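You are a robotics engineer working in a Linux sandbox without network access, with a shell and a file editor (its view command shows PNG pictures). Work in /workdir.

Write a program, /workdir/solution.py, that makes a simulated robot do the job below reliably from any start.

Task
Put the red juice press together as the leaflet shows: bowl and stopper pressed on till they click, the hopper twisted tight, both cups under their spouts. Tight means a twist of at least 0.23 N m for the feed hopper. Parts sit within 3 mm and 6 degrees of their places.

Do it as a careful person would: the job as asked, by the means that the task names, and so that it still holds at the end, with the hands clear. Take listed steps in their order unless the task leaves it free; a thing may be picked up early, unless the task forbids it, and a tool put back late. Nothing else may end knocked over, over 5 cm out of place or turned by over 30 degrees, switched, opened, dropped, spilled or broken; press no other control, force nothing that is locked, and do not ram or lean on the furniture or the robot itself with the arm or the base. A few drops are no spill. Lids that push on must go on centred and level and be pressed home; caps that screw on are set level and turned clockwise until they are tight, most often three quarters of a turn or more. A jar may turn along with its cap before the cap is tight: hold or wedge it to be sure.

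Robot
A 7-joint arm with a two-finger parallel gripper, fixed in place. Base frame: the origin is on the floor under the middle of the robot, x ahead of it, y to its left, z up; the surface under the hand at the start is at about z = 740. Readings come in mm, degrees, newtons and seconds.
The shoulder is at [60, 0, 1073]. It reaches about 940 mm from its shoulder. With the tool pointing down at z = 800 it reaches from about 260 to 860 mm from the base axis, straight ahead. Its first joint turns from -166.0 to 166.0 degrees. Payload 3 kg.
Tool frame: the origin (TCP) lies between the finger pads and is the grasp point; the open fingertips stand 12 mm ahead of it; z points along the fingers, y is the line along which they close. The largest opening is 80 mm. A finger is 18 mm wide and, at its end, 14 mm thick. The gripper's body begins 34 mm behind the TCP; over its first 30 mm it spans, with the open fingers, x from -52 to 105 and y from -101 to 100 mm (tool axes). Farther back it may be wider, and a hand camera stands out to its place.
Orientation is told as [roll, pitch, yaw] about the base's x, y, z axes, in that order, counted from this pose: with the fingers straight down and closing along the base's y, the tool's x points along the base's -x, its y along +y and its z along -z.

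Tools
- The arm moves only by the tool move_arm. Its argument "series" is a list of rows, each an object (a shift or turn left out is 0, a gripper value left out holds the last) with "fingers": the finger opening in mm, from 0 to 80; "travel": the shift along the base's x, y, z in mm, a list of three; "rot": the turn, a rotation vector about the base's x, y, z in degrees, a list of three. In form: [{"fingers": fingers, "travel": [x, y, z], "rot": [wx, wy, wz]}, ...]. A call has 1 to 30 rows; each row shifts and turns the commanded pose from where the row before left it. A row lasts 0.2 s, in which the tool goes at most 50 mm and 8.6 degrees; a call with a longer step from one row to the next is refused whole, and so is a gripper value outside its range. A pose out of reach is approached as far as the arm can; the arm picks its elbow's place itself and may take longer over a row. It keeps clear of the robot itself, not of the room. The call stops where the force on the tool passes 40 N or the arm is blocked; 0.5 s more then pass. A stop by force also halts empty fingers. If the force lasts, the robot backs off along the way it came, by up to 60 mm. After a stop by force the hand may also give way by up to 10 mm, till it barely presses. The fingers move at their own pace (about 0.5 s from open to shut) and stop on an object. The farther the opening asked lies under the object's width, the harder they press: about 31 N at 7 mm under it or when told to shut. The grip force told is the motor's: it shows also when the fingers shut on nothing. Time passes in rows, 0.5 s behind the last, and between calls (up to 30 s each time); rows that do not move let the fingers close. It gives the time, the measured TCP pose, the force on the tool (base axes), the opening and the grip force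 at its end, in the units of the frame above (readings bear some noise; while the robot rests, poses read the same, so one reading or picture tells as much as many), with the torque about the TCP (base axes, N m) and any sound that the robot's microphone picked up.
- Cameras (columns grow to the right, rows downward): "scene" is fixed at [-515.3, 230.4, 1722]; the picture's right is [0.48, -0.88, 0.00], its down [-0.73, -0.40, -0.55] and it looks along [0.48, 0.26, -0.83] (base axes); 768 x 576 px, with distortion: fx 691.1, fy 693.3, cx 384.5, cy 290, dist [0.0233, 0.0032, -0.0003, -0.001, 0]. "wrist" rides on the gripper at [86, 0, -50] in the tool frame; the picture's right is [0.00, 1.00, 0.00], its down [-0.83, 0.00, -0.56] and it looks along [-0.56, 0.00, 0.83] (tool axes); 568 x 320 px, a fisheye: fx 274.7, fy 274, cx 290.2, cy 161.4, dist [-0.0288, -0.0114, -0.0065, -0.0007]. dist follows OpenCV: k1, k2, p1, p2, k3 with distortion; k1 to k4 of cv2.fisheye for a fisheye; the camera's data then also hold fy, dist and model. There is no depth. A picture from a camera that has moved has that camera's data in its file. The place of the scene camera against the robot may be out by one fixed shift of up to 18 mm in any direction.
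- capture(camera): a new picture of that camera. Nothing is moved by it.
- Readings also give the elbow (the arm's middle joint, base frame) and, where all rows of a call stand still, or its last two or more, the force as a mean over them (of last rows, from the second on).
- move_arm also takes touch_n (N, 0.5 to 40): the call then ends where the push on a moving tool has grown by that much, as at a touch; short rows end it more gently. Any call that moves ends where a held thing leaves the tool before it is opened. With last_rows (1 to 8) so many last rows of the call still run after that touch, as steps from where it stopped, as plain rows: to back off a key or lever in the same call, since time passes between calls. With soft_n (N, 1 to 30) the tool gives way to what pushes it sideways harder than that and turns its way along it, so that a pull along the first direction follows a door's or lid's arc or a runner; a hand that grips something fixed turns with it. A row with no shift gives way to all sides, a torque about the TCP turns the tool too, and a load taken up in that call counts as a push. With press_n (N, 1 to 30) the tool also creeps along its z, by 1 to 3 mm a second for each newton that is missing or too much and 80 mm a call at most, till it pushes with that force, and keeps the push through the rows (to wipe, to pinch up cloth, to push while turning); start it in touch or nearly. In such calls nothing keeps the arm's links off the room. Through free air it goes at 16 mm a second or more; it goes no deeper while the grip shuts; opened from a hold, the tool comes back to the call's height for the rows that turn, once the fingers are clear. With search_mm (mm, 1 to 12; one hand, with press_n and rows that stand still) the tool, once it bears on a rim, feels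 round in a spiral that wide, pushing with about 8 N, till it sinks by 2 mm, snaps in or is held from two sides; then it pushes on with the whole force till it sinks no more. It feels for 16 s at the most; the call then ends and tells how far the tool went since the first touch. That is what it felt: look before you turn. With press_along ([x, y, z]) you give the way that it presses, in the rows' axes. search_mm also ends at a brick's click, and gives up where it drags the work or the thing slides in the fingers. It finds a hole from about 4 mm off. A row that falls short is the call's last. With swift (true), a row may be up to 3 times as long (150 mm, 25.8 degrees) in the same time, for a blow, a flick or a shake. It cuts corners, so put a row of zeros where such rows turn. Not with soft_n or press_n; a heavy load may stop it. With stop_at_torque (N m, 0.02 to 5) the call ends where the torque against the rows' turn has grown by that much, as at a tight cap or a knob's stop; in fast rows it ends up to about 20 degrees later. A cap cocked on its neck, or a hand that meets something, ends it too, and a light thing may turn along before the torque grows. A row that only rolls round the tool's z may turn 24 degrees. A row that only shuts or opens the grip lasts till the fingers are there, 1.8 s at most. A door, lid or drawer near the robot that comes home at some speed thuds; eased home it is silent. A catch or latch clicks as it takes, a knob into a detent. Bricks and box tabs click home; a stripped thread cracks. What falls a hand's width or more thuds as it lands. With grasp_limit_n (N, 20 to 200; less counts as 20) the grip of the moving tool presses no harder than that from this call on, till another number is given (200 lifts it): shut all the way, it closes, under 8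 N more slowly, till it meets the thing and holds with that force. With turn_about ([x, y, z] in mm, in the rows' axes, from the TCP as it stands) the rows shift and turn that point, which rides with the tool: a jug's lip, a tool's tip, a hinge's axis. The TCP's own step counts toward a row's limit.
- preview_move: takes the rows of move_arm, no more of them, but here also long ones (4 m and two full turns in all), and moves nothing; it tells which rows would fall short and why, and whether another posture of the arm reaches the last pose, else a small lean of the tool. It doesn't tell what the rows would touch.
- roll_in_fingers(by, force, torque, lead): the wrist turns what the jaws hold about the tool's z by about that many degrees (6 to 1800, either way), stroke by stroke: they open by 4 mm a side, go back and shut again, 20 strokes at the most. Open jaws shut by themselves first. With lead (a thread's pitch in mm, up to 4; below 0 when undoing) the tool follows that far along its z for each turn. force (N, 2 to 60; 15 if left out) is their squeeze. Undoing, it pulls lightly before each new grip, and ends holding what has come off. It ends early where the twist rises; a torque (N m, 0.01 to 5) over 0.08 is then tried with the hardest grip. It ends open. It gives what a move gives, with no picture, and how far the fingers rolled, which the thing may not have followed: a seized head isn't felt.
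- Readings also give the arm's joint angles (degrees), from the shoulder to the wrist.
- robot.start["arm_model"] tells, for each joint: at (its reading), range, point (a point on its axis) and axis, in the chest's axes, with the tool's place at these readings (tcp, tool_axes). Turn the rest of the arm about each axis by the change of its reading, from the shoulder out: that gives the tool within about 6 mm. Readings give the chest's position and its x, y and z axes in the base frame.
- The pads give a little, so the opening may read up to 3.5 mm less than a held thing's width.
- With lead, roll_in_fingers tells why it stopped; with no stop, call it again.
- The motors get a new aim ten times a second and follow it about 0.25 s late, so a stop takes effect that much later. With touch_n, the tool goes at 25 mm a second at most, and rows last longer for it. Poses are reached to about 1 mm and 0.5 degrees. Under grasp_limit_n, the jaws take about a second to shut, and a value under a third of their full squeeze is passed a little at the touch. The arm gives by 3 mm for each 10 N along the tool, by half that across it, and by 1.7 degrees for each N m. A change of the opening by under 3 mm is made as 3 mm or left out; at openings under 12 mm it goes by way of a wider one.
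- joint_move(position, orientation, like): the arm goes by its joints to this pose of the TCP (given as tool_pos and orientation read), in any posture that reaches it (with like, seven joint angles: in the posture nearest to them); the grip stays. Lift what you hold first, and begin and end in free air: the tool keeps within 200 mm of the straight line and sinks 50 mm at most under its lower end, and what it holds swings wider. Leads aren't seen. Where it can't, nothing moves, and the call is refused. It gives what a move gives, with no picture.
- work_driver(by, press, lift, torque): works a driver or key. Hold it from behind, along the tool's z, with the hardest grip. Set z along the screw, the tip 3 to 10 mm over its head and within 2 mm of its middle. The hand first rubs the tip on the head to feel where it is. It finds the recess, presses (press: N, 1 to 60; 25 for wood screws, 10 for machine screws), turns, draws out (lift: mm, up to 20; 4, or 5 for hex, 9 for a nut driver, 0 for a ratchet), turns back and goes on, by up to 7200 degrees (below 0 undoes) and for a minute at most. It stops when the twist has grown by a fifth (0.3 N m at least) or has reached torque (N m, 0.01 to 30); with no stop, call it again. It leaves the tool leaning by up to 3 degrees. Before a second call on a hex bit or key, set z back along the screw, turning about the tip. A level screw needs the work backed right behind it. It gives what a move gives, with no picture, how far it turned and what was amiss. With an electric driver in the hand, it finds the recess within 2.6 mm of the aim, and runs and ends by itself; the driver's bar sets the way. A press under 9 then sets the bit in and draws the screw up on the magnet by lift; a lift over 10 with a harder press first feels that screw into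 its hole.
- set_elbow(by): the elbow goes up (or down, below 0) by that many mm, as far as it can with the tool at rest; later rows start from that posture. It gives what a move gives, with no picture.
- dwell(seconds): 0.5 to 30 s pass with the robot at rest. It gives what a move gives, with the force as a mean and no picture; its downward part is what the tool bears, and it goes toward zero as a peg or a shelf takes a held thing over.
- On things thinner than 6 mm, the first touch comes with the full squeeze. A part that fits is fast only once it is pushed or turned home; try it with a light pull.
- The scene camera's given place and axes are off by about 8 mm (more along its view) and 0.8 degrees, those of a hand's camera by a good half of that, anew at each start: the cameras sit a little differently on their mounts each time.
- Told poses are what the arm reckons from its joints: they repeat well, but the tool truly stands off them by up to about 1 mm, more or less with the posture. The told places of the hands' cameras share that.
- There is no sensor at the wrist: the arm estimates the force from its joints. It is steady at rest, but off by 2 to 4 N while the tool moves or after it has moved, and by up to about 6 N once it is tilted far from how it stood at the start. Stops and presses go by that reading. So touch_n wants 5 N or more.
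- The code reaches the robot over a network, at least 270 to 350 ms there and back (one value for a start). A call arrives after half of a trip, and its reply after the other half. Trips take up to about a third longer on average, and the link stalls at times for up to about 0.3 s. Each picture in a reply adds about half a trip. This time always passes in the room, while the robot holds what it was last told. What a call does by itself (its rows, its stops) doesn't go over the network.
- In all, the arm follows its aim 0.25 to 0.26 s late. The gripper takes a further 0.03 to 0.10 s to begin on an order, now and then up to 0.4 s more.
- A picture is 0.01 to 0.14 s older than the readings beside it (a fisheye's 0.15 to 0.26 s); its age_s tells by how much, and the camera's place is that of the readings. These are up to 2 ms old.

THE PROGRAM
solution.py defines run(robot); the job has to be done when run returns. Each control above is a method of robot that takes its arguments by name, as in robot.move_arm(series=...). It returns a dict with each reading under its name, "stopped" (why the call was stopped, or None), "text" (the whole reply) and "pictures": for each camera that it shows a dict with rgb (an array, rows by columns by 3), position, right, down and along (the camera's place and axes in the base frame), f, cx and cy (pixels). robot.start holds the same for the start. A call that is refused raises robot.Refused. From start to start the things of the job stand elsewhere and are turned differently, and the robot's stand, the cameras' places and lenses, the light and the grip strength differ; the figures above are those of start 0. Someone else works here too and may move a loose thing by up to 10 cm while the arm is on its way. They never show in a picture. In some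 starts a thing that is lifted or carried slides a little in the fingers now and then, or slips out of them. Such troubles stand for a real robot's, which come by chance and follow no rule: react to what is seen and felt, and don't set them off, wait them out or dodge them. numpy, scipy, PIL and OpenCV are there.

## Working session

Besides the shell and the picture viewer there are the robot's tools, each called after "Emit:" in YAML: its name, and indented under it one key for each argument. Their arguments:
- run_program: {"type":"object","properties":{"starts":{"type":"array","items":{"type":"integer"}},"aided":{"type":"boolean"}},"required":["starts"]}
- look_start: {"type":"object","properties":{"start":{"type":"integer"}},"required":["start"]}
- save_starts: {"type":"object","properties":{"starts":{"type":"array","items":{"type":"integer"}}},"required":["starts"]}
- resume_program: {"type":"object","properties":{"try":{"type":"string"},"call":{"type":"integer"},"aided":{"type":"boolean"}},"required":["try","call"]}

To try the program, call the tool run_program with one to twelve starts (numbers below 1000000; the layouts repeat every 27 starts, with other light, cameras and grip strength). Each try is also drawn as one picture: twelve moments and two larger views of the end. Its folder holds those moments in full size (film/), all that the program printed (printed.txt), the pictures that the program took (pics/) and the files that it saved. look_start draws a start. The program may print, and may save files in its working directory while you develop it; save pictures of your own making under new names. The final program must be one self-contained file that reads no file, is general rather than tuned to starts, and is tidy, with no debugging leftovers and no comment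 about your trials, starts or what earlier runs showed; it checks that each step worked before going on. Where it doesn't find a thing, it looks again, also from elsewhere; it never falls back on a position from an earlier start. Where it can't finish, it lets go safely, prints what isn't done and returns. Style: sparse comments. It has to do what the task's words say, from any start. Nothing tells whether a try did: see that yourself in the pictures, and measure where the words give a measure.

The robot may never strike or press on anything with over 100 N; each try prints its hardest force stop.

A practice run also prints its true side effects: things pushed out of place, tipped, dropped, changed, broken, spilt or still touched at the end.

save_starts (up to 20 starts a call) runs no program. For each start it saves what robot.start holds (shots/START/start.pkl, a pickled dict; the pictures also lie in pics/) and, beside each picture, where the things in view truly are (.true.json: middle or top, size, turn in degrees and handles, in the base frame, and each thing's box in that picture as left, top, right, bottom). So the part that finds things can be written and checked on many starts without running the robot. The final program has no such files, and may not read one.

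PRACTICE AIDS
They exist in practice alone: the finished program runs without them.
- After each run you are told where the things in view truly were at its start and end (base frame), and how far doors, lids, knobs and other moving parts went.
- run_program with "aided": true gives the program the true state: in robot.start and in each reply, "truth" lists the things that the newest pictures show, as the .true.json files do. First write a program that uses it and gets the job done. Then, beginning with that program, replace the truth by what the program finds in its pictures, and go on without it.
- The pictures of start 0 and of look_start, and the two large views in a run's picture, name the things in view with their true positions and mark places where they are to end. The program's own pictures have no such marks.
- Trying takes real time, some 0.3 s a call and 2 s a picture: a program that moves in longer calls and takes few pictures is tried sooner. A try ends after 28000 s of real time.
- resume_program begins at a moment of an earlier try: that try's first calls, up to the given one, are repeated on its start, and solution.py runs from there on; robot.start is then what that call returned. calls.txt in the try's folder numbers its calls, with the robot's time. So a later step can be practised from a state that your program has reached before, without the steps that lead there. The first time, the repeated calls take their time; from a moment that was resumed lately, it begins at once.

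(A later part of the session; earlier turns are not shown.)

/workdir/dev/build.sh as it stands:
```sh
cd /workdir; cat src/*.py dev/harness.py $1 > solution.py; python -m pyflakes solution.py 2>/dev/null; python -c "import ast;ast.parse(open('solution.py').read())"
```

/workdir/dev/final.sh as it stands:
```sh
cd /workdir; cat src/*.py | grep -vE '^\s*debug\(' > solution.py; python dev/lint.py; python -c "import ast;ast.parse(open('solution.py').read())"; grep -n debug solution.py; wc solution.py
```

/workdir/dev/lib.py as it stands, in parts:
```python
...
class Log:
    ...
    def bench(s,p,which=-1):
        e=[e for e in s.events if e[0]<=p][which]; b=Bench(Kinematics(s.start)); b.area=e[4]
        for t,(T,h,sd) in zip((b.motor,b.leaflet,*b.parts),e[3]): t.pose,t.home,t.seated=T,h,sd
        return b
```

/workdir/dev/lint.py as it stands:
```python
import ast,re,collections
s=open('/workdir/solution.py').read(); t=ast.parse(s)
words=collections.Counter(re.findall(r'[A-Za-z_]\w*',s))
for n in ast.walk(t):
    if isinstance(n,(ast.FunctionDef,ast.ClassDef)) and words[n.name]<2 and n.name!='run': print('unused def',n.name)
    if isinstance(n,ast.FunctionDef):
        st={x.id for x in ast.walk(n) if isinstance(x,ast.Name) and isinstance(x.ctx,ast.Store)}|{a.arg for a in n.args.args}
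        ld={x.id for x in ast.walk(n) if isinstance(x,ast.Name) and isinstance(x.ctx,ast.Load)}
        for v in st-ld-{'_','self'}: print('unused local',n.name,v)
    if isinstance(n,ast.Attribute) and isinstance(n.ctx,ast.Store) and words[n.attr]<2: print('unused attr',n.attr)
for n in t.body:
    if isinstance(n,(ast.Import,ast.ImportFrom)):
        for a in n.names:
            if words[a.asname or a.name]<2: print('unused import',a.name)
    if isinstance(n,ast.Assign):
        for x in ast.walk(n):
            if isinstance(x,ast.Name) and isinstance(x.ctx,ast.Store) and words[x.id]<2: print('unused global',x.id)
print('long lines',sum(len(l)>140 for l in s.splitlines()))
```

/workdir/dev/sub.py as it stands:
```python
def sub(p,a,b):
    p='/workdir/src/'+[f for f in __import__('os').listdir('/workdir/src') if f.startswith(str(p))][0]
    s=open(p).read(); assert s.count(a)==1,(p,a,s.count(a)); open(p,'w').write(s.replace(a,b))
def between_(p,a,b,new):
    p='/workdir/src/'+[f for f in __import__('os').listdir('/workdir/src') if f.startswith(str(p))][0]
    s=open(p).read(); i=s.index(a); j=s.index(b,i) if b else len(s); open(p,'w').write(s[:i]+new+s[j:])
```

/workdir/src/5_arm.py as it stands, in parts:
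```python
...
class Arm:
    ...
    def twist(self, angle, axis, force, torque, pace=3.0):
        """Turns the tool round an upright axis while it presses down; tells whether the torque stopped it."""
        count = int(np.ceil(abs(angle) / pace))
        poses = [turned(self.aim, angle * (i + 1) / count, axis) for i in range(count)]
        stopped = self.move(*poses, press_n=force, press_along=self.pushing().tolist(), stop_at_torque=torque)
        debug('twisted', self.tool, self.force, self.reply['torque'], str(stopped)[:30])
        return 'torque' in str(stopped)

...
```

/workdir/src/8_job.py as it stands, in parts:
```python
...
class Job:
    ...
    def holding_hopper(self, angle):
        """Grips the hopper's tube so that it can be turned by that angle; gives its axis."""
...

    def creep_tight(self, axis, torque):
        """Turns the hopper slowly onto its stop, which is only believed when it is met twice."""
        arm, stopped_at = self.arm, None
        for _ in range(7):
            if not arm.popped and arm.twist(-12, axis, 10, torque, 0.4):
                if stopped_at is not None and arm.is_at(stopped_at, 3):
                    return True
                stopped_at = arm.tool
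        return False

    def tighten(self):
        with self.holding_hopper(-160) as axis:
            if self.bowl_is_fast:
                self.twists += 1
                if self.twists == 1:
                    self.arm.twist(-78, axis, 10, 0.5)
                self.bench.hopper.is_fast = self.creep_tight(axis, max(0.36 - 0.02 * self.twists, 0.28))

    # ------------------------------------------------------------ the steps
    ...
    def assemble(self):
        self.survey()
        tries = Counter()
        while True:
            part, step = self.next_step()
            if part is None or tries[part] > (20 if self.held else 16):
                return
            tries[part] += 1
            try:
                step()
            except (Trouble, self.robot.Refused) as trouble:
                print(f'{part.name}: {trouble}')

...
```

```bash
cd /workdir; cat > /tmp/e.py <<'EOF'
exec(open('/workdir/dev/sub.py').read())
sub(8,'''    def creep_tight(self, axis, torque):
''','''    def creep_tight(self, torque):
''')
sub(8,'''arm.twist(-12, axis, 10, torque, 0.4)''','''arm.twist(-12, arm.aim[:3, 3], 10, torque, 0.4)''')
sub(8,'''        with self.holding_hopper(-160) as axis:
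            if self.bowl_is_fast:
                self.twists += 1
                if self.twists == 1:
                    self.arm.twist(-78, axis, 10, 0.5)
                self.bench.hopper.is_fast = self.creep_tight(axis, max(0.36 - 0.02 * self.twists, 0.28))
''','''        with self.holding_hopper(-160):
            if self.bowl_is_fast:
                self.twists += 1
                if self.twists == 1:
                    self.arm.twist(-78, self.arm.aim[:3, 3], 10, 0.5)
                self.bench.hopper.is_fast = self.creep_tight(max(0.36 - 0.02 * self.twists, 0.28))
''')
sub(8,'''            if part is None or tries[part] > (20 if self.held else 16):
''','''            if part is None or tries[part] > (20 if self.held else 16) or part.misses > 8:
''')
EOF
python3 /tmp/e.py; sh dev/build.sh
```

```text
(no output)
```

Emit:
run_program:
  starts: [26,14,3,153,150,24,23,19,149]
  aided: true

```text
start 26: the program ran to its end; ended at 897 s after 506 calls; force stops 0; side effects: none; picture: runs/100_start26/film.png
truly, at the start (base frame, mm): juicer motor middle [382.0, 461.0, 804.0], turned 37.0 degrees; juice cup middle [105.0, 568.0, 784.0], turned -151.0 degrees; pulp cup middle [434.0, 219.0, 784.0], turned 62.0 degrees; wiper cage middle [14.0, 709.0, 782.0], turned 6.0 degrees; strainer basket middle [635.0, 202.0, 785.0], turned -138.0 degrees; auger middle [524.0, 281.0, 784.0], turned 37.0 degrees; pusher middle [610.0, 386.0, 788.0], turned 128.0 degrees; juicing bowl middle [300.0, 709.0, 789.0], turned 34.0 degrees; feed hopper middle [742.0, 320.0, 785.0], turned 90.0 degrees; spout stopper middle [93.0, 795.0, 759.0], turned 105.0 degrees
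truly, at the end (base frame, mm): juicer motor middle [382.0, 461.0, 804.0], turned 37.0 degrees; juice cup middle [361.0, 377.0, 788.0], turned 125.0 degrees; pusher middle [366.0, 483.0, 968.0], turned 21.0 degrees; juicing bowl middle [373.0, 474.0, 879.0], turned 37.0 degrees; feed hopper middle [366.0, 483.0, 949.0], turned -124.0 degrees; spout stopper middle [362.0, 403.0, 868.0], turned 96.0 degrees
pulp cup: it slipped out of the fingers
pusher: it has moved
The juice press is assembled.

start 14: the program ran to its end; ended at 789 s after 447 calls; force stops 0; side effects: none; picture: runs/100_start14/film.png
truly, at the start (base frame, mm): juicer motor middle [462.0, 499.0, 804.0], turned -138.0 degrees; juice cup middle [237.0, 506.0, 784.0], turned 102.0 degrees; pulp cup middle [474.0, 246.0, 784.0], turned -141.0 degrees; wiper cage middle [142.0, 653.0, 782.0], turned -180.0 degrees; strainer basket middle [622.0, 192.0, 785.0], turned 164.0 degrees; auger middle [550.0, 348.0, 784.0], turned 46.0 degrees; pusher middle [654.0, 395.0, 788.0], turned -42.0 degrees; juicing bowl middle [246.0, 808.0, 789.0], turned -56.0 degrees; feed hopper middle [804.0, 273.0, 785.0], turned 58.0 degrees; spout stopper middle [319.0, 677.0, 759.0], turned 42.0 degrees; white draining board middle [652.0, 275.0, 744.0], turned -42.0 degrees
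truly, at the end (base frame, mm): juicer motor middle [462.0, 499.0, 804.0], turned -138.0 degrees; juice cup middle [475.0, 586.0, 788.0], turned 20.0 degrees; pulp cup middle [375.0, 494.0, 788.0], turned -39.0 degrees; pusher middle [480.0, 479.0, 968.0], turned -17.0 degrees; juicing bowl middle [472.0, 488.0, 879.0], turned -137.0 degrees; feed hopper middle [480.0, 479.0, 949.0], turned -160.0 degrees; spout stopper middle [476.0, 559.0, 868.0], turned -172.0 degrees
The juice press is assembled.

start 3: the program ran to its end; ended at 801 s after 469 calls; force stops 0; side effects: none; picture: runs/100_start3/film.png
truly, at the start (base frame, mm): juicer motor middle [406.0, 580.0, 804.0], turned -42.0 degrees; juice cup middle [67.0, 579.0, 784.0], turned -118.0 degrees; pulp cup middle [429.0, 174.0, 782.0], turned -137.0 degrees; wiper cage middle [-6.0, 772.0, 782.0], turned -62.0 degrees; strainer basket middle [631.0, 172.0, 785.0], turned 58.0 degrees; auger middle [524.0, 334.0, 784.0], turned 106.0 degrees; pusher middle [561.0, 420.0, 788.0], turned -42.0 degrees; juicing bowl middle [232.0, 794.0, 789.0], turned 63.0 degrees; feed hopper middle [673.0, 372.0, 785.0], turned -43.0 degrees; spout stopper middle [104.0, 745.0, 759.0], turned 168.0 degrees
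truly, at the end (base frame, mm): juicer motor middle [406.0, 580.0, 804.0], turned -42.0 degrees; juice cup middle [318.0, 584.0, 788.0], turned 80.0 degrees; pulp cup middle [421.0, 494.0, 788.0], turned 134.0 degrees; pusher middle [425.0, 601.0, 968.0], turned -109.0 degrees; juicing bowl middle [416.0, 591.0, 879.0], turned -42.0 degrees; feed hopper middle [424.0, 600.0, 949.0], turned 22.0 degrees; spout stopper middle [345.0, 588.0, 868.0], turned 33.0 degrees
auger: it has moved
The juice press is assembled.

start 153: the program ran to its end; ended at 823 s after 472 calls; force stops 0; side effects: none; picture: runs/100_start153/film.png
truly, at the start (base frame, mm): juicer motor middle [404.0, 503.0, 804.0], turned 24.0 degrees; juice cup middle [58.0, 625.0, 784.0], turned 69.0 degrees; pulp cup middle [538.0, 160.0, 782.0], turned 78.0 degrees; wiper cage middle [64.0, 784.0, 782.0], turned 150.0 degrees; strainer basket middle [685.0, 277.0, 785.0], turned 169.0 degrees; auger middle [610.0, 361.0, 784.0], turned -131.0 degrees; pusher middle [670.0, 434.0, 788.0], turned -101.0 degrees; juicing bowl middle [286.0, 769.0, 789.0], turned 147.0 degrees; feed hopper middle [818.0, 348.0, 785.0], turned -50.0 degrees; spout stopper middle [157.0, 737.0, 759.0], turned -97.0 degrees; white draining board middle [671.0, 286.0, 744.0], turned -44.0 degrees
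truly, at the end (base frame, mm): juicer motor middle [404.0, 503.0, 804.0], turned 24.0 degrees; juice cup middle [365.0, 425.0, 788.0], turned -80.0 degrees; pulp cup middle [488.0, 481.0, 788.0], turned 9.0 degrees; pusher middle [393.0, 528.0, 968.0], turned -137.0 degrees; juicing bowl middle [398.0, 517.0, 879.0], turned 24.0 degrees; feed hopper middle [393.0, 527.0, 949.0], turned 55.0 degrees; spout stopper middle [372.0, 450.0, 868.0], turned -101.0 degrees
strainer: it has moved
The juice press is assembled.

start 150: the program ran to its end; ended at 767 s after 451 calls; force stops 0; side effects: none; picture: runs/100_start150/film.png
truly, at the start (base frame, mm): juicer motor middle [320.0, 550.0, 804.0], turned -46.0 degrees; juice cup middle [-18.0, 649.0, 784.0], turned 39.0 degrees; pulp cup middle [534.0, 461.0, 784.0], turned 44.0 degrees; wiper cage middle [-65.0, 778.0, 782.0], turned -125.0 degrees; strainer basket middle [540.0, 133.0, 782.0], turned -139.0 degrees; auger middle [477.0, 228.0, 784.0], turned -13.0 degrees; pusher middle [491.0, 398.0, 788.0], turned 39.0 degrees; juicing bowl middle [182.0, 772.0, 789.0], turned 17.0 degrees; feed hopper middle [615.0, 259.0, 785.0], turned 43.0 degrees; spout stopper middle [40.0, 612.0, 759.0], turned -28.0 degrees; white draining board middle [481.0, 304.0, 744.0], turned -45.0 degrees
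truly, at the end (base frame, mm): juicer motor middle [320.0, 550.0, 804.0], turned -46.0 degrees; juice cup middle [234.0, 561.0, 788.0], turned -119.0 degrees; pulp cup middle [327.0, 463.0, 788.0], turned 77.0 degrees; pusher middle [338.0, 569.0, 968.0], turned -114.0 degrees; juicing bowl middle [331.0, 560.0, 879.0], turned -46.0 degrees; feed hopper middle [339.0, 569.0, 949.0], turned -63.0 degrees; spout stopper middle [259.0, 563.0, 868.0], turned 95.0 degrees; juicer leaflet middle [364.0, 926.0, 873.0], turned -53.0 degrees
The juice press is assembled.

start 24: the program ran to its end; ended at 844 s after 502 calls; force stops 0; side effects: none; picture: runs/100_start24/film.png
truly, at the start (base frame, mm): juicer motor middle [394.0, 565.0, 804.0], turned -46.0 degrees; juice cup middle [143.0, 571.0, 784.0], turned 35.0 degrees; pulp cup middle [564.0, 215.0, 784.0], turned -105.0 degrees; wiper cage middle [67.0, 745.0, 782.0], turned 100.0 degrees; strainer basket middle [636.0, 294.0, 785.0], turned 48.0 degrees; auger middle [539.0, 363.0, 784.0], turned 63.0 degrees; pusher middle [583.0, 490.0, 788.0], turned -2.0 degrees; juicing bowl middle [231.0, 854.0, 789.0], turned -66.0 degrees; feed hopper middle [736.0, 404.0, 785.0], turned -121.0 degrees; spout stopper middle [297.0, 704.0, 751.0], turned 30.0 degrees
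truly, at the end (base frame, mm): juicer motor middle [394.0, 565.0, 804.0], turned -46.0 degrees; juice cup middle [307.0, 575.0, 788.0], turned -130.0 degrees; pulp cup middle [402.0, 479.0, 788.0], turned 33.0 degrees; pusher middle [413.0, 585.0, 968.0], turned 21.0 degrees; juicing bowl middle [405.0, 576.0, 879.0], turned -45.0 degrees; feed hopper middle [413.0, 584.0, 949.0], turned -40.0 degrees; spout stopper middle [334.0, 577.0, 868.0], turned 139.0 degrees
The juice press is assembled.

start 23: the program ran to its end; ended at 868 s after 493 calls; force stops 0; side effects: none; picture: runs/100_start23/film.png
truly, at the start (base frame, mm): juicer motor middle [468.0, 485.0, 804.0], turned 54.0 degrees; juice cup middle [167.0, 439.0, 781.0], turned -178.0 degrees; pulp cup middle [522.0, 179.0, 784.0], turned -26.0 degrees; wiper cage middle [138.0, 749.0, 782.0], turned 90.0 degrees; strainer basket middle [657.0, 129.0, 785.0], turned 48.0 degrees; auger middle [491.0, 275.0, 784.0], turned 46.0 degrees; pusher middle [587.0, 240.0, 788.0], turned 25.0 degrees; juicing bowl middle [327.0, 677.0, 789.0], turned -142.0 degrees; feed hopper middle [807.0, 232.0, 783.0], turned -65.0 degrees; spout stopper middle [301.0, 554.0, 759.0], turned -40.0 degrees; white draining board middle [623.0, 235.0, 744.0], turned -43.0 degrees
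truly, at the end (base frame, mm): juicer motor middle [429.0, 467.0, 804.0], turned 53.0 degrees; juice cup middle [433.0, 380.0, 788.0], turned 15.0 degrees; pusher middle [407.0, 484.0, 968.0], turned -96.0 degrees; juicing bowl middle [417.0, 476.0, 879.0], turned 53.0 degrees; feed hopper middle [407.0, 483.0, 949.0], turned 86.0 degrees; spout stopper middle [426.0, 405.0, 868.0], turned 80.0 degrees
The juice press is assembled.

start 19: the program ran to its end; ended at 777 s after 464 calls; force stops 0; side effects: none; picture: runs/100_start19/film.png
truly, at the start (base frame, mm): juicer motor middle [426.0, 535.0, 804.0], turned -37.0 degrees; juice cup middle [69.0, 563.0, 784.0], turned 127.0 degrees; pulp cup middle [377.0, 235.0, 782.0], turned 7.0 degrees; wiper cage middle [4.0, 736.0, 781.0], turned -67.0 degrees; strainer basket middle [619.0, 185.0, 785.0], turned 121.0 degrees; auger middle [519.0, 347.0, 784.0], turned 88.0 degrees; pusher middle [622.0, 423.0, 788.0], turned 95.0 degrees; juicing bowl middle [258.0, 692.0, 789.0], turned 137.0 degrees; feed hopper middle [724.0, 278.0, 785.0], turned 44.0 degrees; spout stopper middle [170.0, 643.0, 759.0], turned -13.0 degrees; white draining board middle [587.0, 279.0, 744.0], turned -46.0 degrees
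truly, at the end (base frame, mm): juicer motor middle [426.0, 535.0, 804.0], turned -37.0 degrees; juice cup middle [339.0, 531.0, 788.0], turned -83.0 degrees; pulp cup middle [447.0, 451.0, 788.0], turned -87.0 degrees; pusher middle [441.0, 557.0, 968.0], turned 36.0 degrees; juicing bowl middle [435.0, 547.0, 879.0], turned -37.0 degrees; feed hopper middle [442.0, 557.0, 949.0], turned 44.0 degrees; spout stopper middle [364.0, 538.0, 868.0], turned 8.0 degrees
wiper cage: it has moved
The juice press is assembled.

start 149: the program ran to its end; ended at 795 s after 461 calls; force stops 0; side effects: none; picture: runs/100_start149/film.png
truly, at the start (base frame, mm): juicer motor middle [462.0, 499.0, 804.0], turned -138.0 degrees; juice cup middle [237.0, 506.0, 784.0], turned 102.0 degrees; pulp cup middle [474.0, 246.0, 784.0], turned -141.0 degrees; wiper cage middle [143.0, 653.0, 782.0], turned -180.0 degrees; strainer basket middle [622.0, 192.0, 785.0], turned 164.0 degrees; auger middle [550.0, 348.0, 784.0], turned 46.0 degrees; pusher middle [654.0, 395.0, 788.0], turned -42.0 degrees; juicing bowl middle [247.0, 808.0, 789.0], turned -56.0 degrees; feed hopper middle [804.0, 273.0, 785.0], turned 58.0 degrees; spout stopper middle [319.0, 677.0, 759.0], turned 42.0 degrees; white draining board middle [652.0, 274.0, 744.0], turned -42.0 degrees
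truly, at the end (base frame, mm): juicer motor middle [462.0, 499.0, 804.0], turned -138.0 degrees; juice cup middle [476.0, 586.0, 788.0], turned 80.0 degrees; pulp cup middle [376.0, 495.0, 788.0], turned -46.0 degrees; pusher middle [481.0, 480.0, 968.0], turned -7.0 degrees; juicing bowl middle [472.0, 488.0, 879.0], turned -138.0 degrees; feed hopper middle [480.0, 479.0, 949.0], turned -158.0 degrees; spout stopper middle [477.0, 559.0, 868.0], turned -156.0 degrees
The juice press is assembled.
```

```bash
cd /workdir; python3 dev/lat.py 100 2>&1| cut -c1-130 | head -12; grep -h "twisted" runs/100_start26/debug.txt runs/100_start3/debug.txt| cut -c1-170; grep -E "HEARD" runs/100_*/debug.txt | cut -c1-120 | awk -F: '{print $2}' | sed -E 's/[0-9]+$//' | sort | uniq -c; cat runs/100_start26/printed.txt | tail -8
```

```text
100_start14     [0. 0.] [ 0.1 -3.7] [ 0.7 -3.2] 3 2 2 1
100_start149     [0. 0.] [-1.7 -1.2] [-0.8 -2.5] 3 4 1 1
100_start150     [0. 0.] [1. 4.] [2.1 2.5] 3 5 5 5
100_start153     [0. 0.] [-0.7 -2.5] [-2.2 -8.3] 9 8 3 3
100_start19     [0. 0.] [-0.1  1. ] [-1.3 -0.9] 2 1 1 1
100_start23     [ 0. -0.] [-2.5  1.7] [-1.6  1.2] 2 1 1 1
100_start24     [0. 0.] [-0.1  2.1] [ 1.5 -0.2] 2 2 0 0
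100_start26     [0. 0.] [-1.2 -2.6] [0.4 0.8] 1 2 1 1
100_start3     [0. 0.] [0.8 0.3] [-1.  -0.9] 1 3 2 1
Traceback (most recent call last):
  File "/workdir/dev/lat.py", line 24, in <module>
    u=X/np.linalg.norm(X,axis=1,keepdims=True); v=np.c_[-u[:,1],u[:,0]]
pulp cup: it slipped out of the fingers
pusher: it has moved
The juice press is assembled.
```

```bash
cd /workdir; cat src/1_geometry.py src/2_shapes.py src/3_models.py
```

```text
"""Assembles the slow juice press in the leaflet's order. Units: mm, degrees, newtons."""
from collections import Counter
from contextlib import contextmanager
from copy import copy
from functools import cached_property, lru_cache
from itertools import islice, product

import cv2
import numpy as np
from scipy.spatial import ConvexHull
from scipy.spatial.transform import Rotation

TABLE, BOARD = 740.0, 748.0
UP = np.array([0.0, 0.0, 1.0])
FINGERS_DOWN = np.diag([-1.0, 1.0, -1.0])

# The hand in tool axes, as boxes from corner to corner; a finger is measured from its pad.
CAMERA = np.array([[0, -0.8268, -0.5625, 86.2], [1, 0, 0, 0], [0, -0.5625, 0.8268, -49.3], [0, 0, 0, 1]])
FINGER = np.array([((-9, 0, -8), (9, 14, 12)), ((-10, 9, -20), (10, 20, -7)), ((-10.5, 10, -34), (10.5, 25, -20))], float)
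PALM = np.array([((-21, -102, -45), (21, 102, -34)), ((-30, -104, -105), (30, 104, -45)), ((-52, -17, -105), (-30, 17, -45)),
                 ((72, -15, -105), (108, 15, -48)), ((30, -8, -110), (72, 8, -72)), ((-55, -88, -180), (55, 55, -105))], float)
# The forearm as balls, so far back from the wrist and so far out along its hinge.
FOREARM, FOREARM_RADIUS = np.array([(0, 0), (0, 45), (0, 85), (70, 80), (140, 55), (210, 15), (290, 0)], float), 55


class Trouble(Exception):
    """A step did not work and has to be begun anew."""


# ---------------------------------------------------------------- geometry

def unit(v):
    return v / (np.linalg.norm(v, axis=-1, keepdims=True) + 1e-12)


def wrap(angle, middle=0.0):
    return (angle - middle + 180) % 360 - 180 + middle


def turn(vector):
    return Rotation.from_rotvec(np.array(vector, float), degrees=True).as_matrix()


def turn_of(matrix):
    return Rotation.from_matrix(matrix).as_rotvec(degrees=True)


def rz(angle):
    cosine, sine = np.cos(np.radians(angle)), np.sin(np.radians(angle))
    return np.array([[cosine, -sine, 0], [sine, cosine, 0], [0, 0, 1]])


def polar(radius, angle, z=0.0):
    return np.array([radius * np.cos(np.radians(angle)), radius * np.sin(np.radians(angle)), z])


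def heading(v):
    return np.degrees(np.arctan2(v[..., 1], v[..., 0]))


def between(a, b):
    return np.degrees(np.arccos(np.clip((unit(a) * unit(b)).sum(-1), -1, 1)))


def swing(a, b):
    """The shortest turn that takes direction a to direction b."""
    return unit(np.cross(a, b)) * np.asarray(between(a, b))[..., None]


def pose(place=(0, 0, 0), axes=np.eye(3)):
    T = np.eye(4)
    T[:3, :3], T[:3, 3] = axes, place
    return T


def shifted(T, by):
    return pose(T[:3, 3] + by, T[:3, :3])


def carry(T, points):
    return points @ T[..., :3, :3].swapaxes(-1, -2) + (T[:3, 3] if T.ndim == 2 else T[:, None, :3, 3])


def backed(T, by):
    """The tool pose drawn back along its fingers."""
    return T @ pose((0, 0, -by))


def turned(T, angle, about):
    """The pose turned round the upright through a point."""
    return pose(about, rz(angle)) @ pose(-about) @ T


def apart(a, b):
    return np.linalg.norm(a - b, axis=-1)


def tool_axes(yaw, lean=0.0):
    """Fingers down, tipped by lean towards the heading yaw; the camera trails behind."""
    return rz(yaw) @ turn([0, -lean, 0]) @ FINGERS_DOWN


def yaw_and_swing(axes):
    tip = swing(-UP, axes[..., 2])
    return heading(-np.einsum('...ji,...j->...i', turn(tip), axes[..., 0])), tip


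inverse = np.linalg.inv


# ---------------------------------------------------------------- shapes

class Shape:
    """A body of lathes (outline in r and z, axis place) and boxes (middle, half size, turn), with a rib's crest."""

    def __init__(self, lathes=(), boxes=(), paint=(), rib=None, clear=False, step=2.5):
        self.lathes = [(np.array(outline, float), np.array([*at, 0.0])) for outline, at in lathes]
        self.boxes = [(np.array(middle, float), np.array(half, float), turn(by)) for middle, half, by in boxes]
        self.clear, self.step, self.fields, self.cones, self.known = clear, step, [], [], {}
        edges, skin = [], []
        for outline, at in self.lathes:
            inside = np.zeros((760, 400), np.uint8)
            cv2.fillPoly(inside, [np.int32((np.where(outline[:, :1] > 0, outline, outline - [5, 0]) + [0, 30]) * 32)], 1, shift=3)
            self.fields.append((cv2.distanceTransform(1 - inside, cv2.DIST_L2, 5) - cv2.distanceTransform(inside, cv2.DIST_L2, 5)) / 4)
            for before, here, after in zip(np.roll(outline, 1, 0), outline, np.roll(outline, -1, 0)):
                if here[0] > 0 and between(here - before, after - here) > 28:
                    points = circle(*here, step)
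                    edges.append(np.c_[at + points, unit(np.cross(UP, points))])
                if after[1] > here[1] + 1 and min(here[0], after[0]) > 0:
                    self.cones.append((*here, *after, at))
                skin += [at + circle(r, z, 7) for r, z in np.linspace(here, after, 2 + int(np.hypot(*(after - here)) / 9))[1:]]
        for middle, half, R in self.boxes:
            for axis in range(3):
                for signs in ((1, 1), (1, -1), (-1, 1), (-1, -1)):
                    along = np.arange(1.5 - half[axis], half[axis] - 1, step)
                    points = np.roll(np.c_[along, np.tile(signs * np.roll(half, -axis)[1:], (len(along), 1))], axis, 1)
                    edges.append(np.c_[middle + points @ R.T, np.tile(R[:, axis], (len(along), 1))])
            skin.append(middle + box_skin(-half, half, max(8, step)) @ R.T)
        if rib is not None:
            edges.append(np.c_[rib, unit(np.gradient(rib, axis=0))])
            skin.append(rib[::3])
        self.is_round = not self.boxes and rib is None
        self.edges, self.skin = np.vstack(edges), np.vstack(skin)
        self.spots = np.vstack([np.c_[points, np.tile(colour, (len(points), 1))] for colour, points in paint])
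        self.middle = np.array([0, 0, (self.skin[:, 2].min() + self.skin[:, 2].max()) / 2])
        self.size = np.linalg.norm(self.skin - self.middle, axis=1).max()
        foot = np.hypot(*self.skin[self.skin[:, 2] < self.skin[:, 2].min() + 0.1, :2].T).max()
        self.least_tilt = 0.65 * np.degrees(np.arcsin((BOARD - TABLE) / (2 * foot)))
        self.safe_tilt = 0.48 * np.degrees(np.arctan2(foot, self.middle[2]))

    def distance(self, points, opaque=False):
        """Signed distance to the surface."""
        nearest = np.full(points.shape[:-1], 1e3)
        for (_, at), field in list(zip(self.lathes, self.fields))[int(opaque and self.clear):]:
            r, z = np.hypot(points[..., 0] - at[0], points[..., 1] - at[1]) * 4, (points[..., 2] + 30) * 4
            column, row = np.minimum(r, 399), np.clip(z, 0, 759)
            value = field[(row + 0.5).astype(int), (column + 0.5).astype(int)] + np.hypot(r - column, z - row) / 5
            nearest = np.minimum(nearest, value)
        for middle, half, R in self.boxes:
            out = np.abs((points - middle) @ R) - half
            nearest = np.minimum(nearest, np.linalg.norm(np.maximum(out, 0), axis=-1) + np.minimum(out.max(-1), 0))
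        return nearest

    def hides(self, points, eye):
        steps = np.r_[0.8:12:1.2, 12:min(2 * self.size, 140):2.5]
        return (self.distance(points[:, None] + unit(eye - points)[:, None] * steps[:, None], True) < -0.45).any(1)

    def outline(self, eye, every=1):
        """Points and tangents of the edges and silhouettes that are seen from eye."""
        edges = [self.edges]
        for r0, z0, r1, z1, at in self.cones:
            e = eye - at
            cosine = (r0 + (r1 - r0) * (e[2] - z0) / (z1 - z0)) / (np.hypot(e[0], e[1]) + 1e-9)
            if abs(cosine) < 1:
                count = int(np.hypot(r1 - r0, z1 - z0) / self.step) + 1
                for angle in heading(e) + np.degrees(np.arccos(cosine)) * np.array([-1, 1]):
                    low, high = polar(r0, angle, z0), polar(r1, angle, z1)
                    points = at + low + (np.arange(count)[:, None] + 0.5) / count * (high - low)
                    edges.append(np.c_[points, np.tile(unit(high - low), (count, 1))])
        edges = np.vstack(edges)[::every]
        edges = edges[~self.hides(edges[:, :3], eye)]
        return edges[:, :3], edges[:, 3:]

    def template(self, eye, thinning):
        """A thinned outline and the coloured spots in sight, kept for like viewpoints."""
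        side = heading(eye) if self.is_round else 0.0
        key = (round(between(eye - self.middle, UP) / 6), round(np.log(np.linalg.norm(eye - self.middle)) * 4),
               0 if self.is_round else round(heading(eye) / 10))
            seen_from = eye @ rz(side)
            spots = self.spots[~self.hides(self.spots[:, :3], seen_from)]
            self.known[key] = *self.outline(seen_from, max(2, len(self.edges) // 200)), spots[:, :3], spots[:, 3:]
        points, tangents, spots, colours = (a[::thinning] for a in self.known[key])
        R = rz(side).T
        return points @ R, tangents @ R, spots @ R, colours

    def resting(self, tilt, towards, yaw=0.0):
        """The pose with its middle over the origin and its lowest point at zero height."""
        R = turn(polar(tilt, towards + 90)) @ rz(yaw)
        return pose(-(R @ self.middle) * [1, 1, 0] - UP * (self.skin @ R[2]).min(), R)


def circle(radius, z, step):
    angles = np.linspace(0, 2 * np.pi, int(max(12, 2 * np.pi * radius / step)), endpoint=False)
    return np.c_[radius * np.cos(angles), radius * np.sin(angles), z + 0 * angles]


def box_skin(low, high, step):
    ticks = [np.linspace(a, b, 2 + int((b - a) / step)) for a, b in zip(low, high)]
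    points = np.stack(np.meshgrid(*ticks), -1).reshape(-1, 3)
    return points[((points == low) | (points == high)).any(1)]


def lathe(*outline, at=(0, 0)):
    return outline, at


def ring(inner, outer, low, high, at=(0, 0)):
    return lathe((outer, low), (outer, high), (inner, high), (inner, low), at=at)


def bands(*rings, at=(0, 0)):
    return np.vstack([circle(r, z, max(r / 2, 1)) for r, z in rings]) + [*at, 0]


def helix(radii, low, high, turns):
    share = np.linspace(0, 1, 170)
    return polar(np.interp(share, np.linspace(0, 1, len(radii)), radii), 360 * turns * share, low + (high - low) * share).T


def spoke(radius, angle, z, half):
    return polar(radius, angle, z), half, (0, 0, angle)


def finger_skin(box, opening, side, step):
    return (box_skin(*box, step) + [0, opening / 2, 0]) * [1, side, 1]


@lru_cache
def hand_skin(opening, step=5):
    fingers = [finger_skin(box, opening, side, step) for box in FINGER for side in (-1, 1)]
    return np.float32(np.vstack(fingers + [box_skin(*box, 3 * step) for box in PALM]))

# Colours are log red/green, log blue/green and log brightness.
RED, GREEN, LIME = (0.9, -0.1, -0.82), (-0.42, -0.62, -0.65), (-0.36, -0.3, -0.33)
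BROWN, DARK_BROWN, SMOKE = (0.24, -0.16, -1.0), (0.18, -0.12, -1.25), (-0.08, 0.01, -0.4)
WHITE, PALE, SHADED, GREY, BLACK = (-0.01, 0, -0.05), (0, -0.02, -0.3), (0.01, -0.04, -0.62), (-0.01, 0.01, -0.92), (-0.02, 0.03, -1.3)
GREEN_RING, GREY_RING, SOCKET = (-68, -82), (68, -82), polar(80, -130)[:2]
CUP = lathe((0, 0), (25.7, 0), (28.9, 72), (25.5, 72), (22.7, 3.2), (0, 3.2))
BOWL_WALL = lathe((11.5, 0), (56, 0), (56, 81.7), (52.3, 81.7), (52.3, 4.2), (11.5, 4.2))

MOTOR = Shape([lathe((0, 8), (67, 8), (63, 70), (55.5, 98), (0, 98)),
               lathe((0, 98), (11, 98), (11, 100), (5.5, 100), (5.5, 128), (0, 128)),
               ring(27, 31.8, 14, 19, GREEN_RING), ring(27, 31.8, 14, 19, GREY_RING)],
              [((0, -27, 5), (111.6, 99.6, 3), (0, 0, 0))],
              [(RED, bands((65, 40), (59.5, 84))), (GREEN, bands((29.4, 19), at=GREEN_RING)),
               (GREY, bands((29.4, 19), at=GREY_RING))])
LEAFLET = Shape(boxes=[((0, -14, 133), (210, 1, 151), (-28, 0, 0))], step=8,
                paint=[(WHITE, np.array([(x, 0.53 * z - 87, z) for x in (-204, 204) for z in range(15, 260, 20)], float))])
JUICE_CUP = Shape([CUP], paint=[(LIME, bands((26.5, 18), (27.7, 52)))], clear=True)
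PULP_CUP = Shape([CUP], paint=[(GREY, bands((26.5, 18), (27.7, 52), (24.7, 52), (12, 0)))])
PLAIN_BOWL = Shape([BOWL_WALL], paint=[(SMOKE, bands((55.5, 45), (55.5, 70)))], clear=True)
BOWL = Shape([BOWL_WALL, ring(6.5, 9.2, 16, 25, SOCKET)],
             [spoke(74.5, -130, 9.2, (19, 10.2, 6.5)), spoke(74.3, -50, 10, (18.5, 10.5, 6.2))],
             [(SMOKE, bands((55.5, 45))),
              (GREEN, np.vstack([bands((7.5, 25), at=SOCKET), [polar(r, -130, z) for r in (62, 67, 89) for z in (3, 16)]]))],
             clear=True)
CAGE = Shape([ring(46.5, 51.1, 57.7, 68), ring(46.5, 51.1, 0, 6.4)], paint=[(WHITE, bands((48.6, 68), (48.6, 6), (48.6, 0), (51, 63)))])
STRAINER = Shape([lathe((13, 0), (32.5, 0), (43.5, 64.5), (45.2, 64.5), (45.2, 74), (38.5, 74), (38.5, 64), (30.5, 7.5), (13, 7.5))],
                 paint=[(BROWN, bands((42, 74), (45.2, 69), (22, 7), (22, 0))), (PALE, bands((35.8, 20), (39.9, 45)))])
AUGER_PAINT = [(DARK_BROWN, bands((27.5, 22), (23.5, 38), (16, 50.5), (14, 0))), (SHADED, bands((6.6, 64), (2, 71.5)))]
PLAIN_AUGER = Shape([lathe((0, 0), (23, 0), (28.5, 10), (29, 28), (21.5, 47), (12, 55), (6.6, 56), (6.6, 71), (0, 72))], paint=AUGER_PAINT)
AUGER = Shape([lathe((0, 0), (23.5, 0), (25, 8), (25, 28), (21.7, 38), (17, 48), (11.5, 54), (6.6, 56), (6.6, 70.5), (0, 72))],
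              paint=AUGER_PAINT, rib=helix((28.6, 28.7, 30, 26.8, 23), 7.2, 48.2, 2.5))
HOPPER = Shape([lathe((60, 0), (60, 14), (24.5, 13.6), (25, 67.5), (28.5, 74), (24.5, 74), (20.5, 66), (20.5, 9), (56, 9), (56, 0))],
               paint=[(BLACK, bands((50, 14), (35, 14), (24.2, 40), (20, 50), (40, 9)))])
PUSHER = Shape([lathe((0, 0), (18, 0), (19.5, 2.5), (19.5, 58.2), (29.5, 58.2), (29.5, 61), (13.6, 61), (14, 76.8), (11, 80), (0, 80))],
               paint=[(PALE, bands((22, 61), (7, 80))), (SHADED, bands((19.5, 15), (19.5, 40)))])
STOPPER = Shape([lathe((0, 0), (4.8, 0), (6.1, 7.6), (8.7, 7.6), (9.4, 19.8), (7.2, 22), (0, 22))],
                paint=[(RED, bands((3, 22), (9.1, 14), (5.4, 3.5), (2, 0)))], step=1.0)
```

```bash
cd /workdir; cat src/4_vision.py
```

```text
# ---------------------------------------------------------------- vision

class View:
    """A wrist picture. The mount holds the camera's true offset, as a shift and a turn in its own axes."""

    def __init__(self, picture, mount, tool, opening):
        self.lens, self.mount, self.opening = picture, mount, opening
        told = pose(picture['position'], np.array([picture['right'], picture['down'], picture['along']]).T)
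        told = 0.6 * told + 0.4 * tool @ CAMERA
        u, _, v = np.linalg.svd(told[:3, :3].T)
        self.told_axes, self.told_place = u @ v, told[:3, 3]
        self.tool = pose(self.told_place, self.told_axes.T) @ inverse(CAMERA)
        smooth = cv2.GaussianBlur(picture['rgb'].astype(np.float32), (0, 0), 0.7)
        self.gx, self.gy = (cv2.Scharr(np.log(smooth + 25), -1, *order) / 32 for order in ((1, 0), (0, 1)))
        red, green, blue = cv2.split(np.log(smooth + 12))
        light = (red + green + blue) / 3
        self.colour = cv2.merge([red - green - 0.13, blue - green + 0.16, light - np.percentile(light[40:240, 60:500], 85)])
        self.mask_fingers()

    def mask_fingers(self):
        height, width = self.colour.shape[:2]
        self.free, self.maps = np.zeros((height, width), np.uint8), {}
        cv2.circle(self.free, (width // 2, height // 2), int(0.48 * width), 1, -1)
        self.free[[0, 1, -2, -1]] = 0
        for side, box in product((-1, 1), FINGER):
            self.mask(carry(self.tool, finger_skin(box, self.opening, side, 50)))

    def mask(self, points):
        hull = cv2.convexHull(np.int32(np.round(self.project(points))))
        cv2.fillConvexPoly(self.free, hull, 0)
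        cv2.polylines(self.free, [hull], True, 0, 3)
        self.maps = {}

    @property
    def place(self):
        return self.told_place + self.mount[:3] @ self.told_axes

    @property
    def axes(self):
        return cv2.Rodrigues(np.radians(self.mount[3:]))[0].T @ self.told_axes

    def pixel(self, q):
        lens, k = self.lens, self.lens['dist']
        r = np.hypot(q[..., 0], q[..., 1]) + 1e-9
        t = np.minimum(np.arctan2(r, q[..., 2]), 1.4)
        scale = t * np.polyval([k[3], k[2], k[1], k[0], 1], t * t) / r
        return q[..., :2] * scale[..., None] * [lens['f'], lens['fy']] + [lens['cx'], lens['cy']]

    def project(self, points):
        return self.pixel((points - self.place) @ self.axes.T)

    def slopes(self, points):
        """Camera coordinates, pixels, and how the pixels change with the camera coordinates."""
        q = (points - self.place) @ self.axes.T
        uv = self.pixel(q)
        return q, uv, np.stack([self.pixel(q + 0.1 * e) - uv for e in np.eye(3)], -1) * 10

    @staticmethod
    def sample(image, uv):
        uv = uv.astype(np.float32).reshape(-1, uv.shape[-2], 2)
        return cv2.remap(image, uv[..., 0], uv[..., 1], cv2.INTER_LINEAR)

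    def edge_maps(self, slack):
        """Edge strength over its surroundings, in per cent, for eight directions and spread by slack pixels."""
        if slack not in self.maps:
            layers = []
            for angle in np.arange(8) * np.pi / 8:
                across, along = (np.sqrt(((self.gx * np.cos(a) + self.gy * np.sin(a)) ** 2).mean(2)) for a in (angle, angle + np.pi / 2))
                strength = np.float32(np.maximum(across - along, 0) ** 2)
                strength = cv2.dilate(strength / (strength + 0.018 ** 2), np.ones((2 * slack - 1,) * 2))
                layers.append(cv2.GaussianBlur(strength, (0, 0), 0.6 * slack) - 0.7 * cv2.blur(strength, (27, 27)))
            self.maps[slack] = np.int8(np.rint(100 * np.float32(layers) * self.free))
        return self.maps[slack]


def likeness(seen, colours):
    tolerance = [0.06, 0.06, 0.4] + 0.3 * np.hypot(colours[:, :1], colours[:, 1:2])
    miss = (seen - np.float32(colours)) / np.float32(tolerance)
    return np.exp(-0.5 * np.einsum('...i,...i->...', miss, miss))


def scan(shape, T, shifts, views, slack, most=5):
    """How well the shape matches, in edges and colour, at the pose T moved by each of the shifts."""
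    sums, middle = np.zeros((4, len(shifts))), carry(T, shape.middle)
    for view in nearest_views(views, middle, most):
        points, tangents, spots, colours = shape.template(carry(inverse(T), view.place), 1 + (slack > 2))
        q, uv, D = view.slopes(carry(T, np.vstack([points, spots, shape.middle])))
        slide = np.float32(shifts @ view.axes.T)
        moved = np.float32(uv - uv[-1])[:-1] + (slide @ np.float32(D - D[-1])[:-1].reshape(-1, 3).T).reshape(len(shifts), -1, 2)
        moved = np.int32(moved + np.float32(view.pixel(q[-1] + slide) + 0.5)[:, None])
        height, width = view.free.shape
        cell = np.clip(moved[..., 1], 0, height - 1) * width + np.clip(moved[..., 0], 0, width - 1)
        n, free, weight = len(points), view.free.take(cell), 300 / np.linalg.norm(q[-1])
        along = np.einsum('nij,nj->ni', D[:n], tangents @ T[:3, :3].T @ view.axes.T)
        layer = np.int32(np.rint(heading(along) / 22.5 + 4)) % 8
        sums[0] += weight / 100 * view.edge_maps(slack).take(cell[:, :n] + layer * height * width).mean(1)
        sums[1] += weight * free[:, :n].mean(1)
        if len(spots):
            sums[2] += weight * (likeness(view.colour.reshape(-1, 3).take(cell[:, n:], 0), colours) * free[:, n:]).mean(1)
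            sums[3] += weight * free[:, n:].mean(1)
    return np.maximum(sums[0], 0) / (sums[1] + 0.3) * (0.1 + sums[2] / (sums[3] + 0.3))


def nearest_views(views, point, most):
    costs = []
    for view in views:
        q = view.axes @ (point - view.place)
        off = np.abs(view.pixel(q) - [view.lens['cx'], view.lens['cy']]) / [290, 185]
        costs.append(np.linalg.norm(q) * (1 + off.max() ** 4) if off.max() < 1 else np.inf)
    return [views[i] for i in np.argsort(costs)[:most] if np.isfinite(costs[i])]


def best_match(shape, poses, shifts, views, slack):
    scores = np.array([scan(shape, T, shifts, views, slack) for T in poses])
    which, where = np.unravel_index(scores.argmax(), scores.shape)
    return scores[which, where], shifted(poses[which], shifts[where])


def match(shape, T, views):
    return scan(shape, T, np.zeros((1, 3)), views, 2)[0]


def grid(reach, step):
    ticks = np.arange(-int(reach / step), int(reach / step) + 1) * step
    return np.stack(np.meshgrid(ticks, ticks, [0.0]), -1).reshape(-1, 3)


def edge_profiles(view, shape, T, about, frame, reach):
    """Edge candidates across each outline point, and how the point moves with the pose and the mount."""
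    points, tangents = shape.outline(carry(inverse(T), view.place))
    points = carry(T, points)
    q, uv, D = view.slopes(points)
    normal = unit(np.einsum('nij,nj->ni', D, tangents @ T[:3, :3].T @ view.axes.T)[:, ::-1] * [1, -1])
    seen = view.sample(view.free, uv)[0] > 0
    if seen.sum() < 8:
        return None
    points, q, uv, D, normal = (a[seen] for a in (points, q, uv, D, normal))
    g = np.einsum('ni,nij->nj', normal, D)
    G = g @ view.axes
    J = np.c_[G @ frame, np.radians(np.cross(points - about, G)) @ frame, -g, np.radians(np.cross(g, q))]
    offsets = np.arange(-reach - 0.5, reach + 0.6, 0.5)
    line = uv[:, None] + normal[:, None] * offsets[:, None]
    gx, gy, nx, ny = view.sample(view.gx, line), view.sample(view.gy, line), normal[:, :1, None], normal[:, 1:, None]
    across, along = np.sqrt(((gx * nx + gy * ny) ** 2).mean(-1)), np.sqrt(((gx * ny - gy * nx) ** 2).mean(-1))
    a, b, c = across[:, :-2], across[:, 1:-1], across[:, 2:]
    strength = np.where((b >= a) & (b > c), np.maximum(b - along[:, 1:-1], 0), 0) ** 2
    where = offsets[1:-1] + np.clip(0.25 * (a - c) / (a - 2 * b + c - 1e-9), -0.25, 0.25)
    strength = strength / (strength + 0.018 ** 2)
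    best = np.argsort(-strength, axis=1)[:, :reach + 1]
    return J, np.take_along_axis(where, best, 1), np.take_along_axis(strength, best, 1)


def fit(shape, T, views, spread, reaches=(8, 3), about=None, frame=np.eye(3)):
    """Moves the shape onto the edges in the views; returns its pose and the share of its outline that is matched.

    The spread says how far it may shift and turn in the frame's axes; six more numbers free the camera mount.
    """
    spread, random, total, quality = np.array(spread, float) + 1e-4, np.random.default_rng(1), np.zeros(len(spread)), 0.0
    about = carry(T, shape.middle) if about is None else about
    for reach in reaches:
        found = [p for p in (edge_profiles(view, shape, T, about, frame, reach) for view in views) if p]
        if not found:
            return T, 0.0
        J, where, strength = (np.vstack(part) for part in zip(*found))
        J, x = J[:, :len(spread)], np.zeros(len(spread))
        if reach > 3:
            some, offsets = slice(None, None, len(J) // 500 + 1), np.arange(-reach - 1, reach + 1.1, 0.5)
            sigma = np.minimum(spread, 0.6 * reach / (np.sqrt((J ** 2).mean(0)) + 1e-6))
            samples = random.normal(size=(1200, len(x))) * sigma
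            for width in np.geomspace(reach / 4 + 0.5, 0.8, 6):
                table = (strength[some, None] * np.exp(-0.5 * ((where[some, None] - offsets[:, None]) / width) ** 2)).max(2)
                cell = np.clip(np.rint((samples @ J[some].T - offsets[0]) * 2), 0, len(offsets) - 1).astype(int)
                score = table[np.arange(len(table)), cell].mean(1) - 0.002 * (((total + samples) / spread) ** 2).sum(1)
                elite = samples[np.argsort(-score)[:30]]
                x = elite[0]
                samples = elite[random.integers(12, size=1200)] + random.normal(size=(1200, 30)) @ (elite - elite.mean(0)) / 8
                samples[0] = x
        for width in (1.2, 1.2, 1, 1, 1, 0.9, 0.9, 0.8, 0.8, 0.8):
            weights = strength * np.exp(-0.5 * ((where - (J @ x)[:, None]) / width) ** 2)
            best = np.arange(len(J)), weights.argmax(1)
            w, prior = weights[best], 4 / spread ** 2
            x = np.linalg.solve(J.T @ (J * w[:, None]) + np.diag(prior), J.T @ (w * where[best]) - prior * total)
        spin, quality = turn(frame @ x[3:6]), w.mean()
        T = pose(about + frame @ x[:3] + spin @ (T[:3, 3] - about), spin @ T[:3, :3])
        about, total = about + frame @ x[:3], total + x
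        if len(x) > 6:
            views[0].mount += x[6:]
    return T, quality


def fit_turn(shape, T, views):
    """Fits just the turn round the shape's own axis, as little of its outline shows that."""
    return fit(shape, T, views, [0, 0, 0, 0, 0, 8], (16, 4), frame=T[:3, :3])


def colour_cast(motor, views):
    """How far the camera tints the motor's grey top."""
    top = carry(motor, bands((30, 98), (45, 98)))
    seen = np.vstack([view.sample(view.colour, view.project(top))[0] for view in nearest_views(views, top[0], 8)])
    return np.clip(np.median(seen, 0) - [0.01, -0.015, 0], -0.15, 0.15) * [1, 1, 0]


def red_spots(picture, height):
    """Where the larger red patches of a scene picture lie at that height, the largest first."""
    rgb = cv2.GaussianBlur(picture['rgb'].astype(np.float32), (0, 0), 1.5) + 8
    red = np.uint8((rgb[..., 0] > 2.3 * rgb[..., 1]) & (rgb[..., 0] > 45))
    _, _, stats, middles = cv2.connectedComponentsWithStats(red)
    K = np.array([[picture['f'], 0, picture['cx']], [0, picture['fy'], picture['cy']], [0, 0, 1]])
    spots = []
    for i in 1 + np.argsort(-stats[1:, cv2.CC_STAT_AREA]):
        if stats[i, cv2.CC_STAT_AREA] > 100:
            x, y = cv2.undistortPoints(middles[i].reshape(1, 1, 2), K, np.array(picture['dist'])).ravel()
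            ray = np.array([x, y, 1]) @ [picture['right'], picture['down'], picture['along']]
            spots.append(picture['position'] + ray * (height - picture['position'][2]) / ray[2])
    return spots
```

View /workdir/runs/100_start26/film.png

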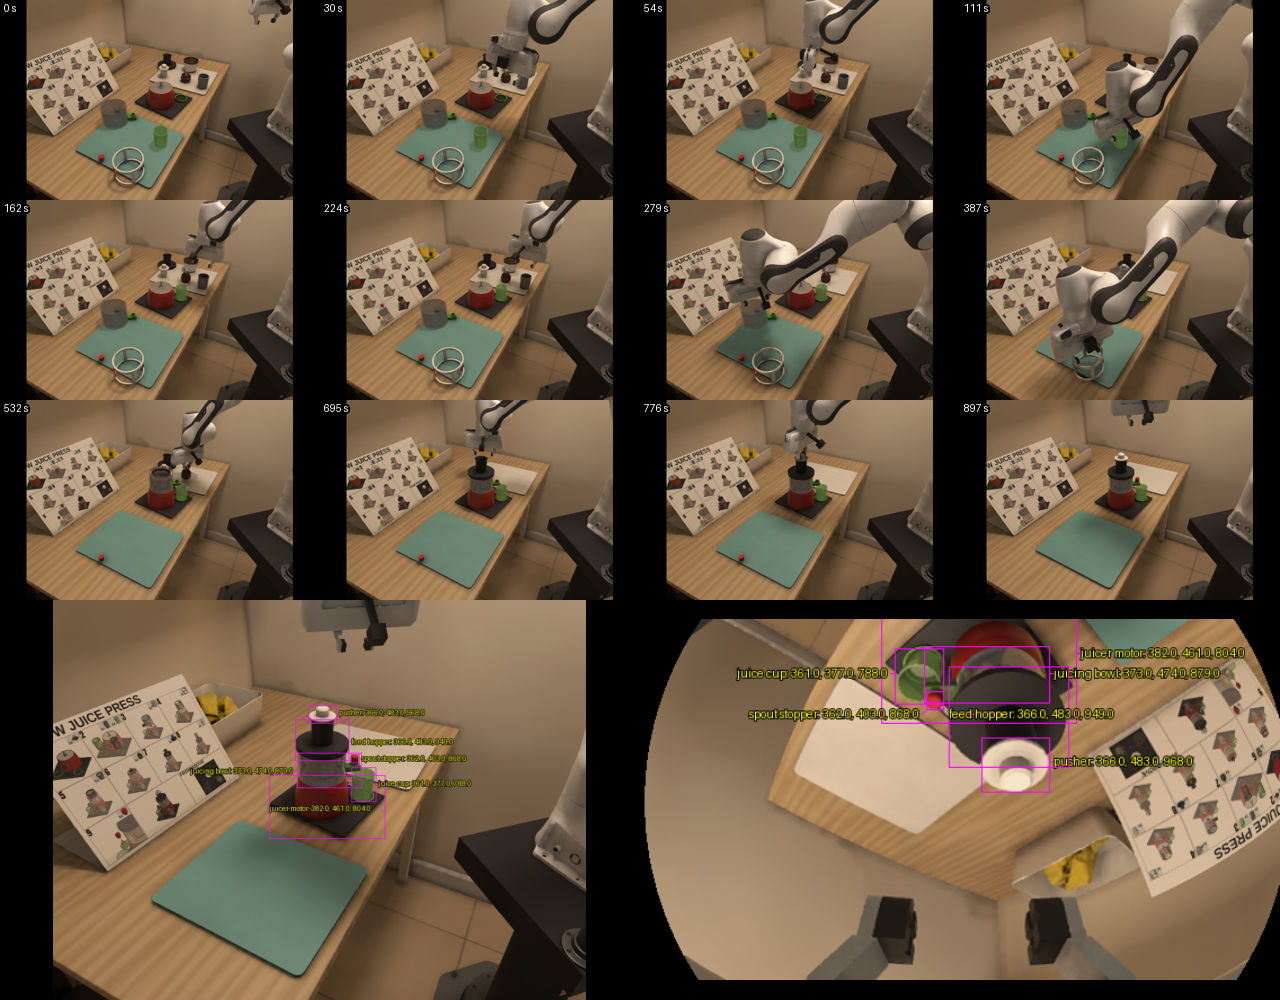

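```bash
cd /workdir; sh dev/final.sh; cp solution.py dev/final_v6.py
```

```text
long lines 0
 1734 10845 90958 solution.py
```

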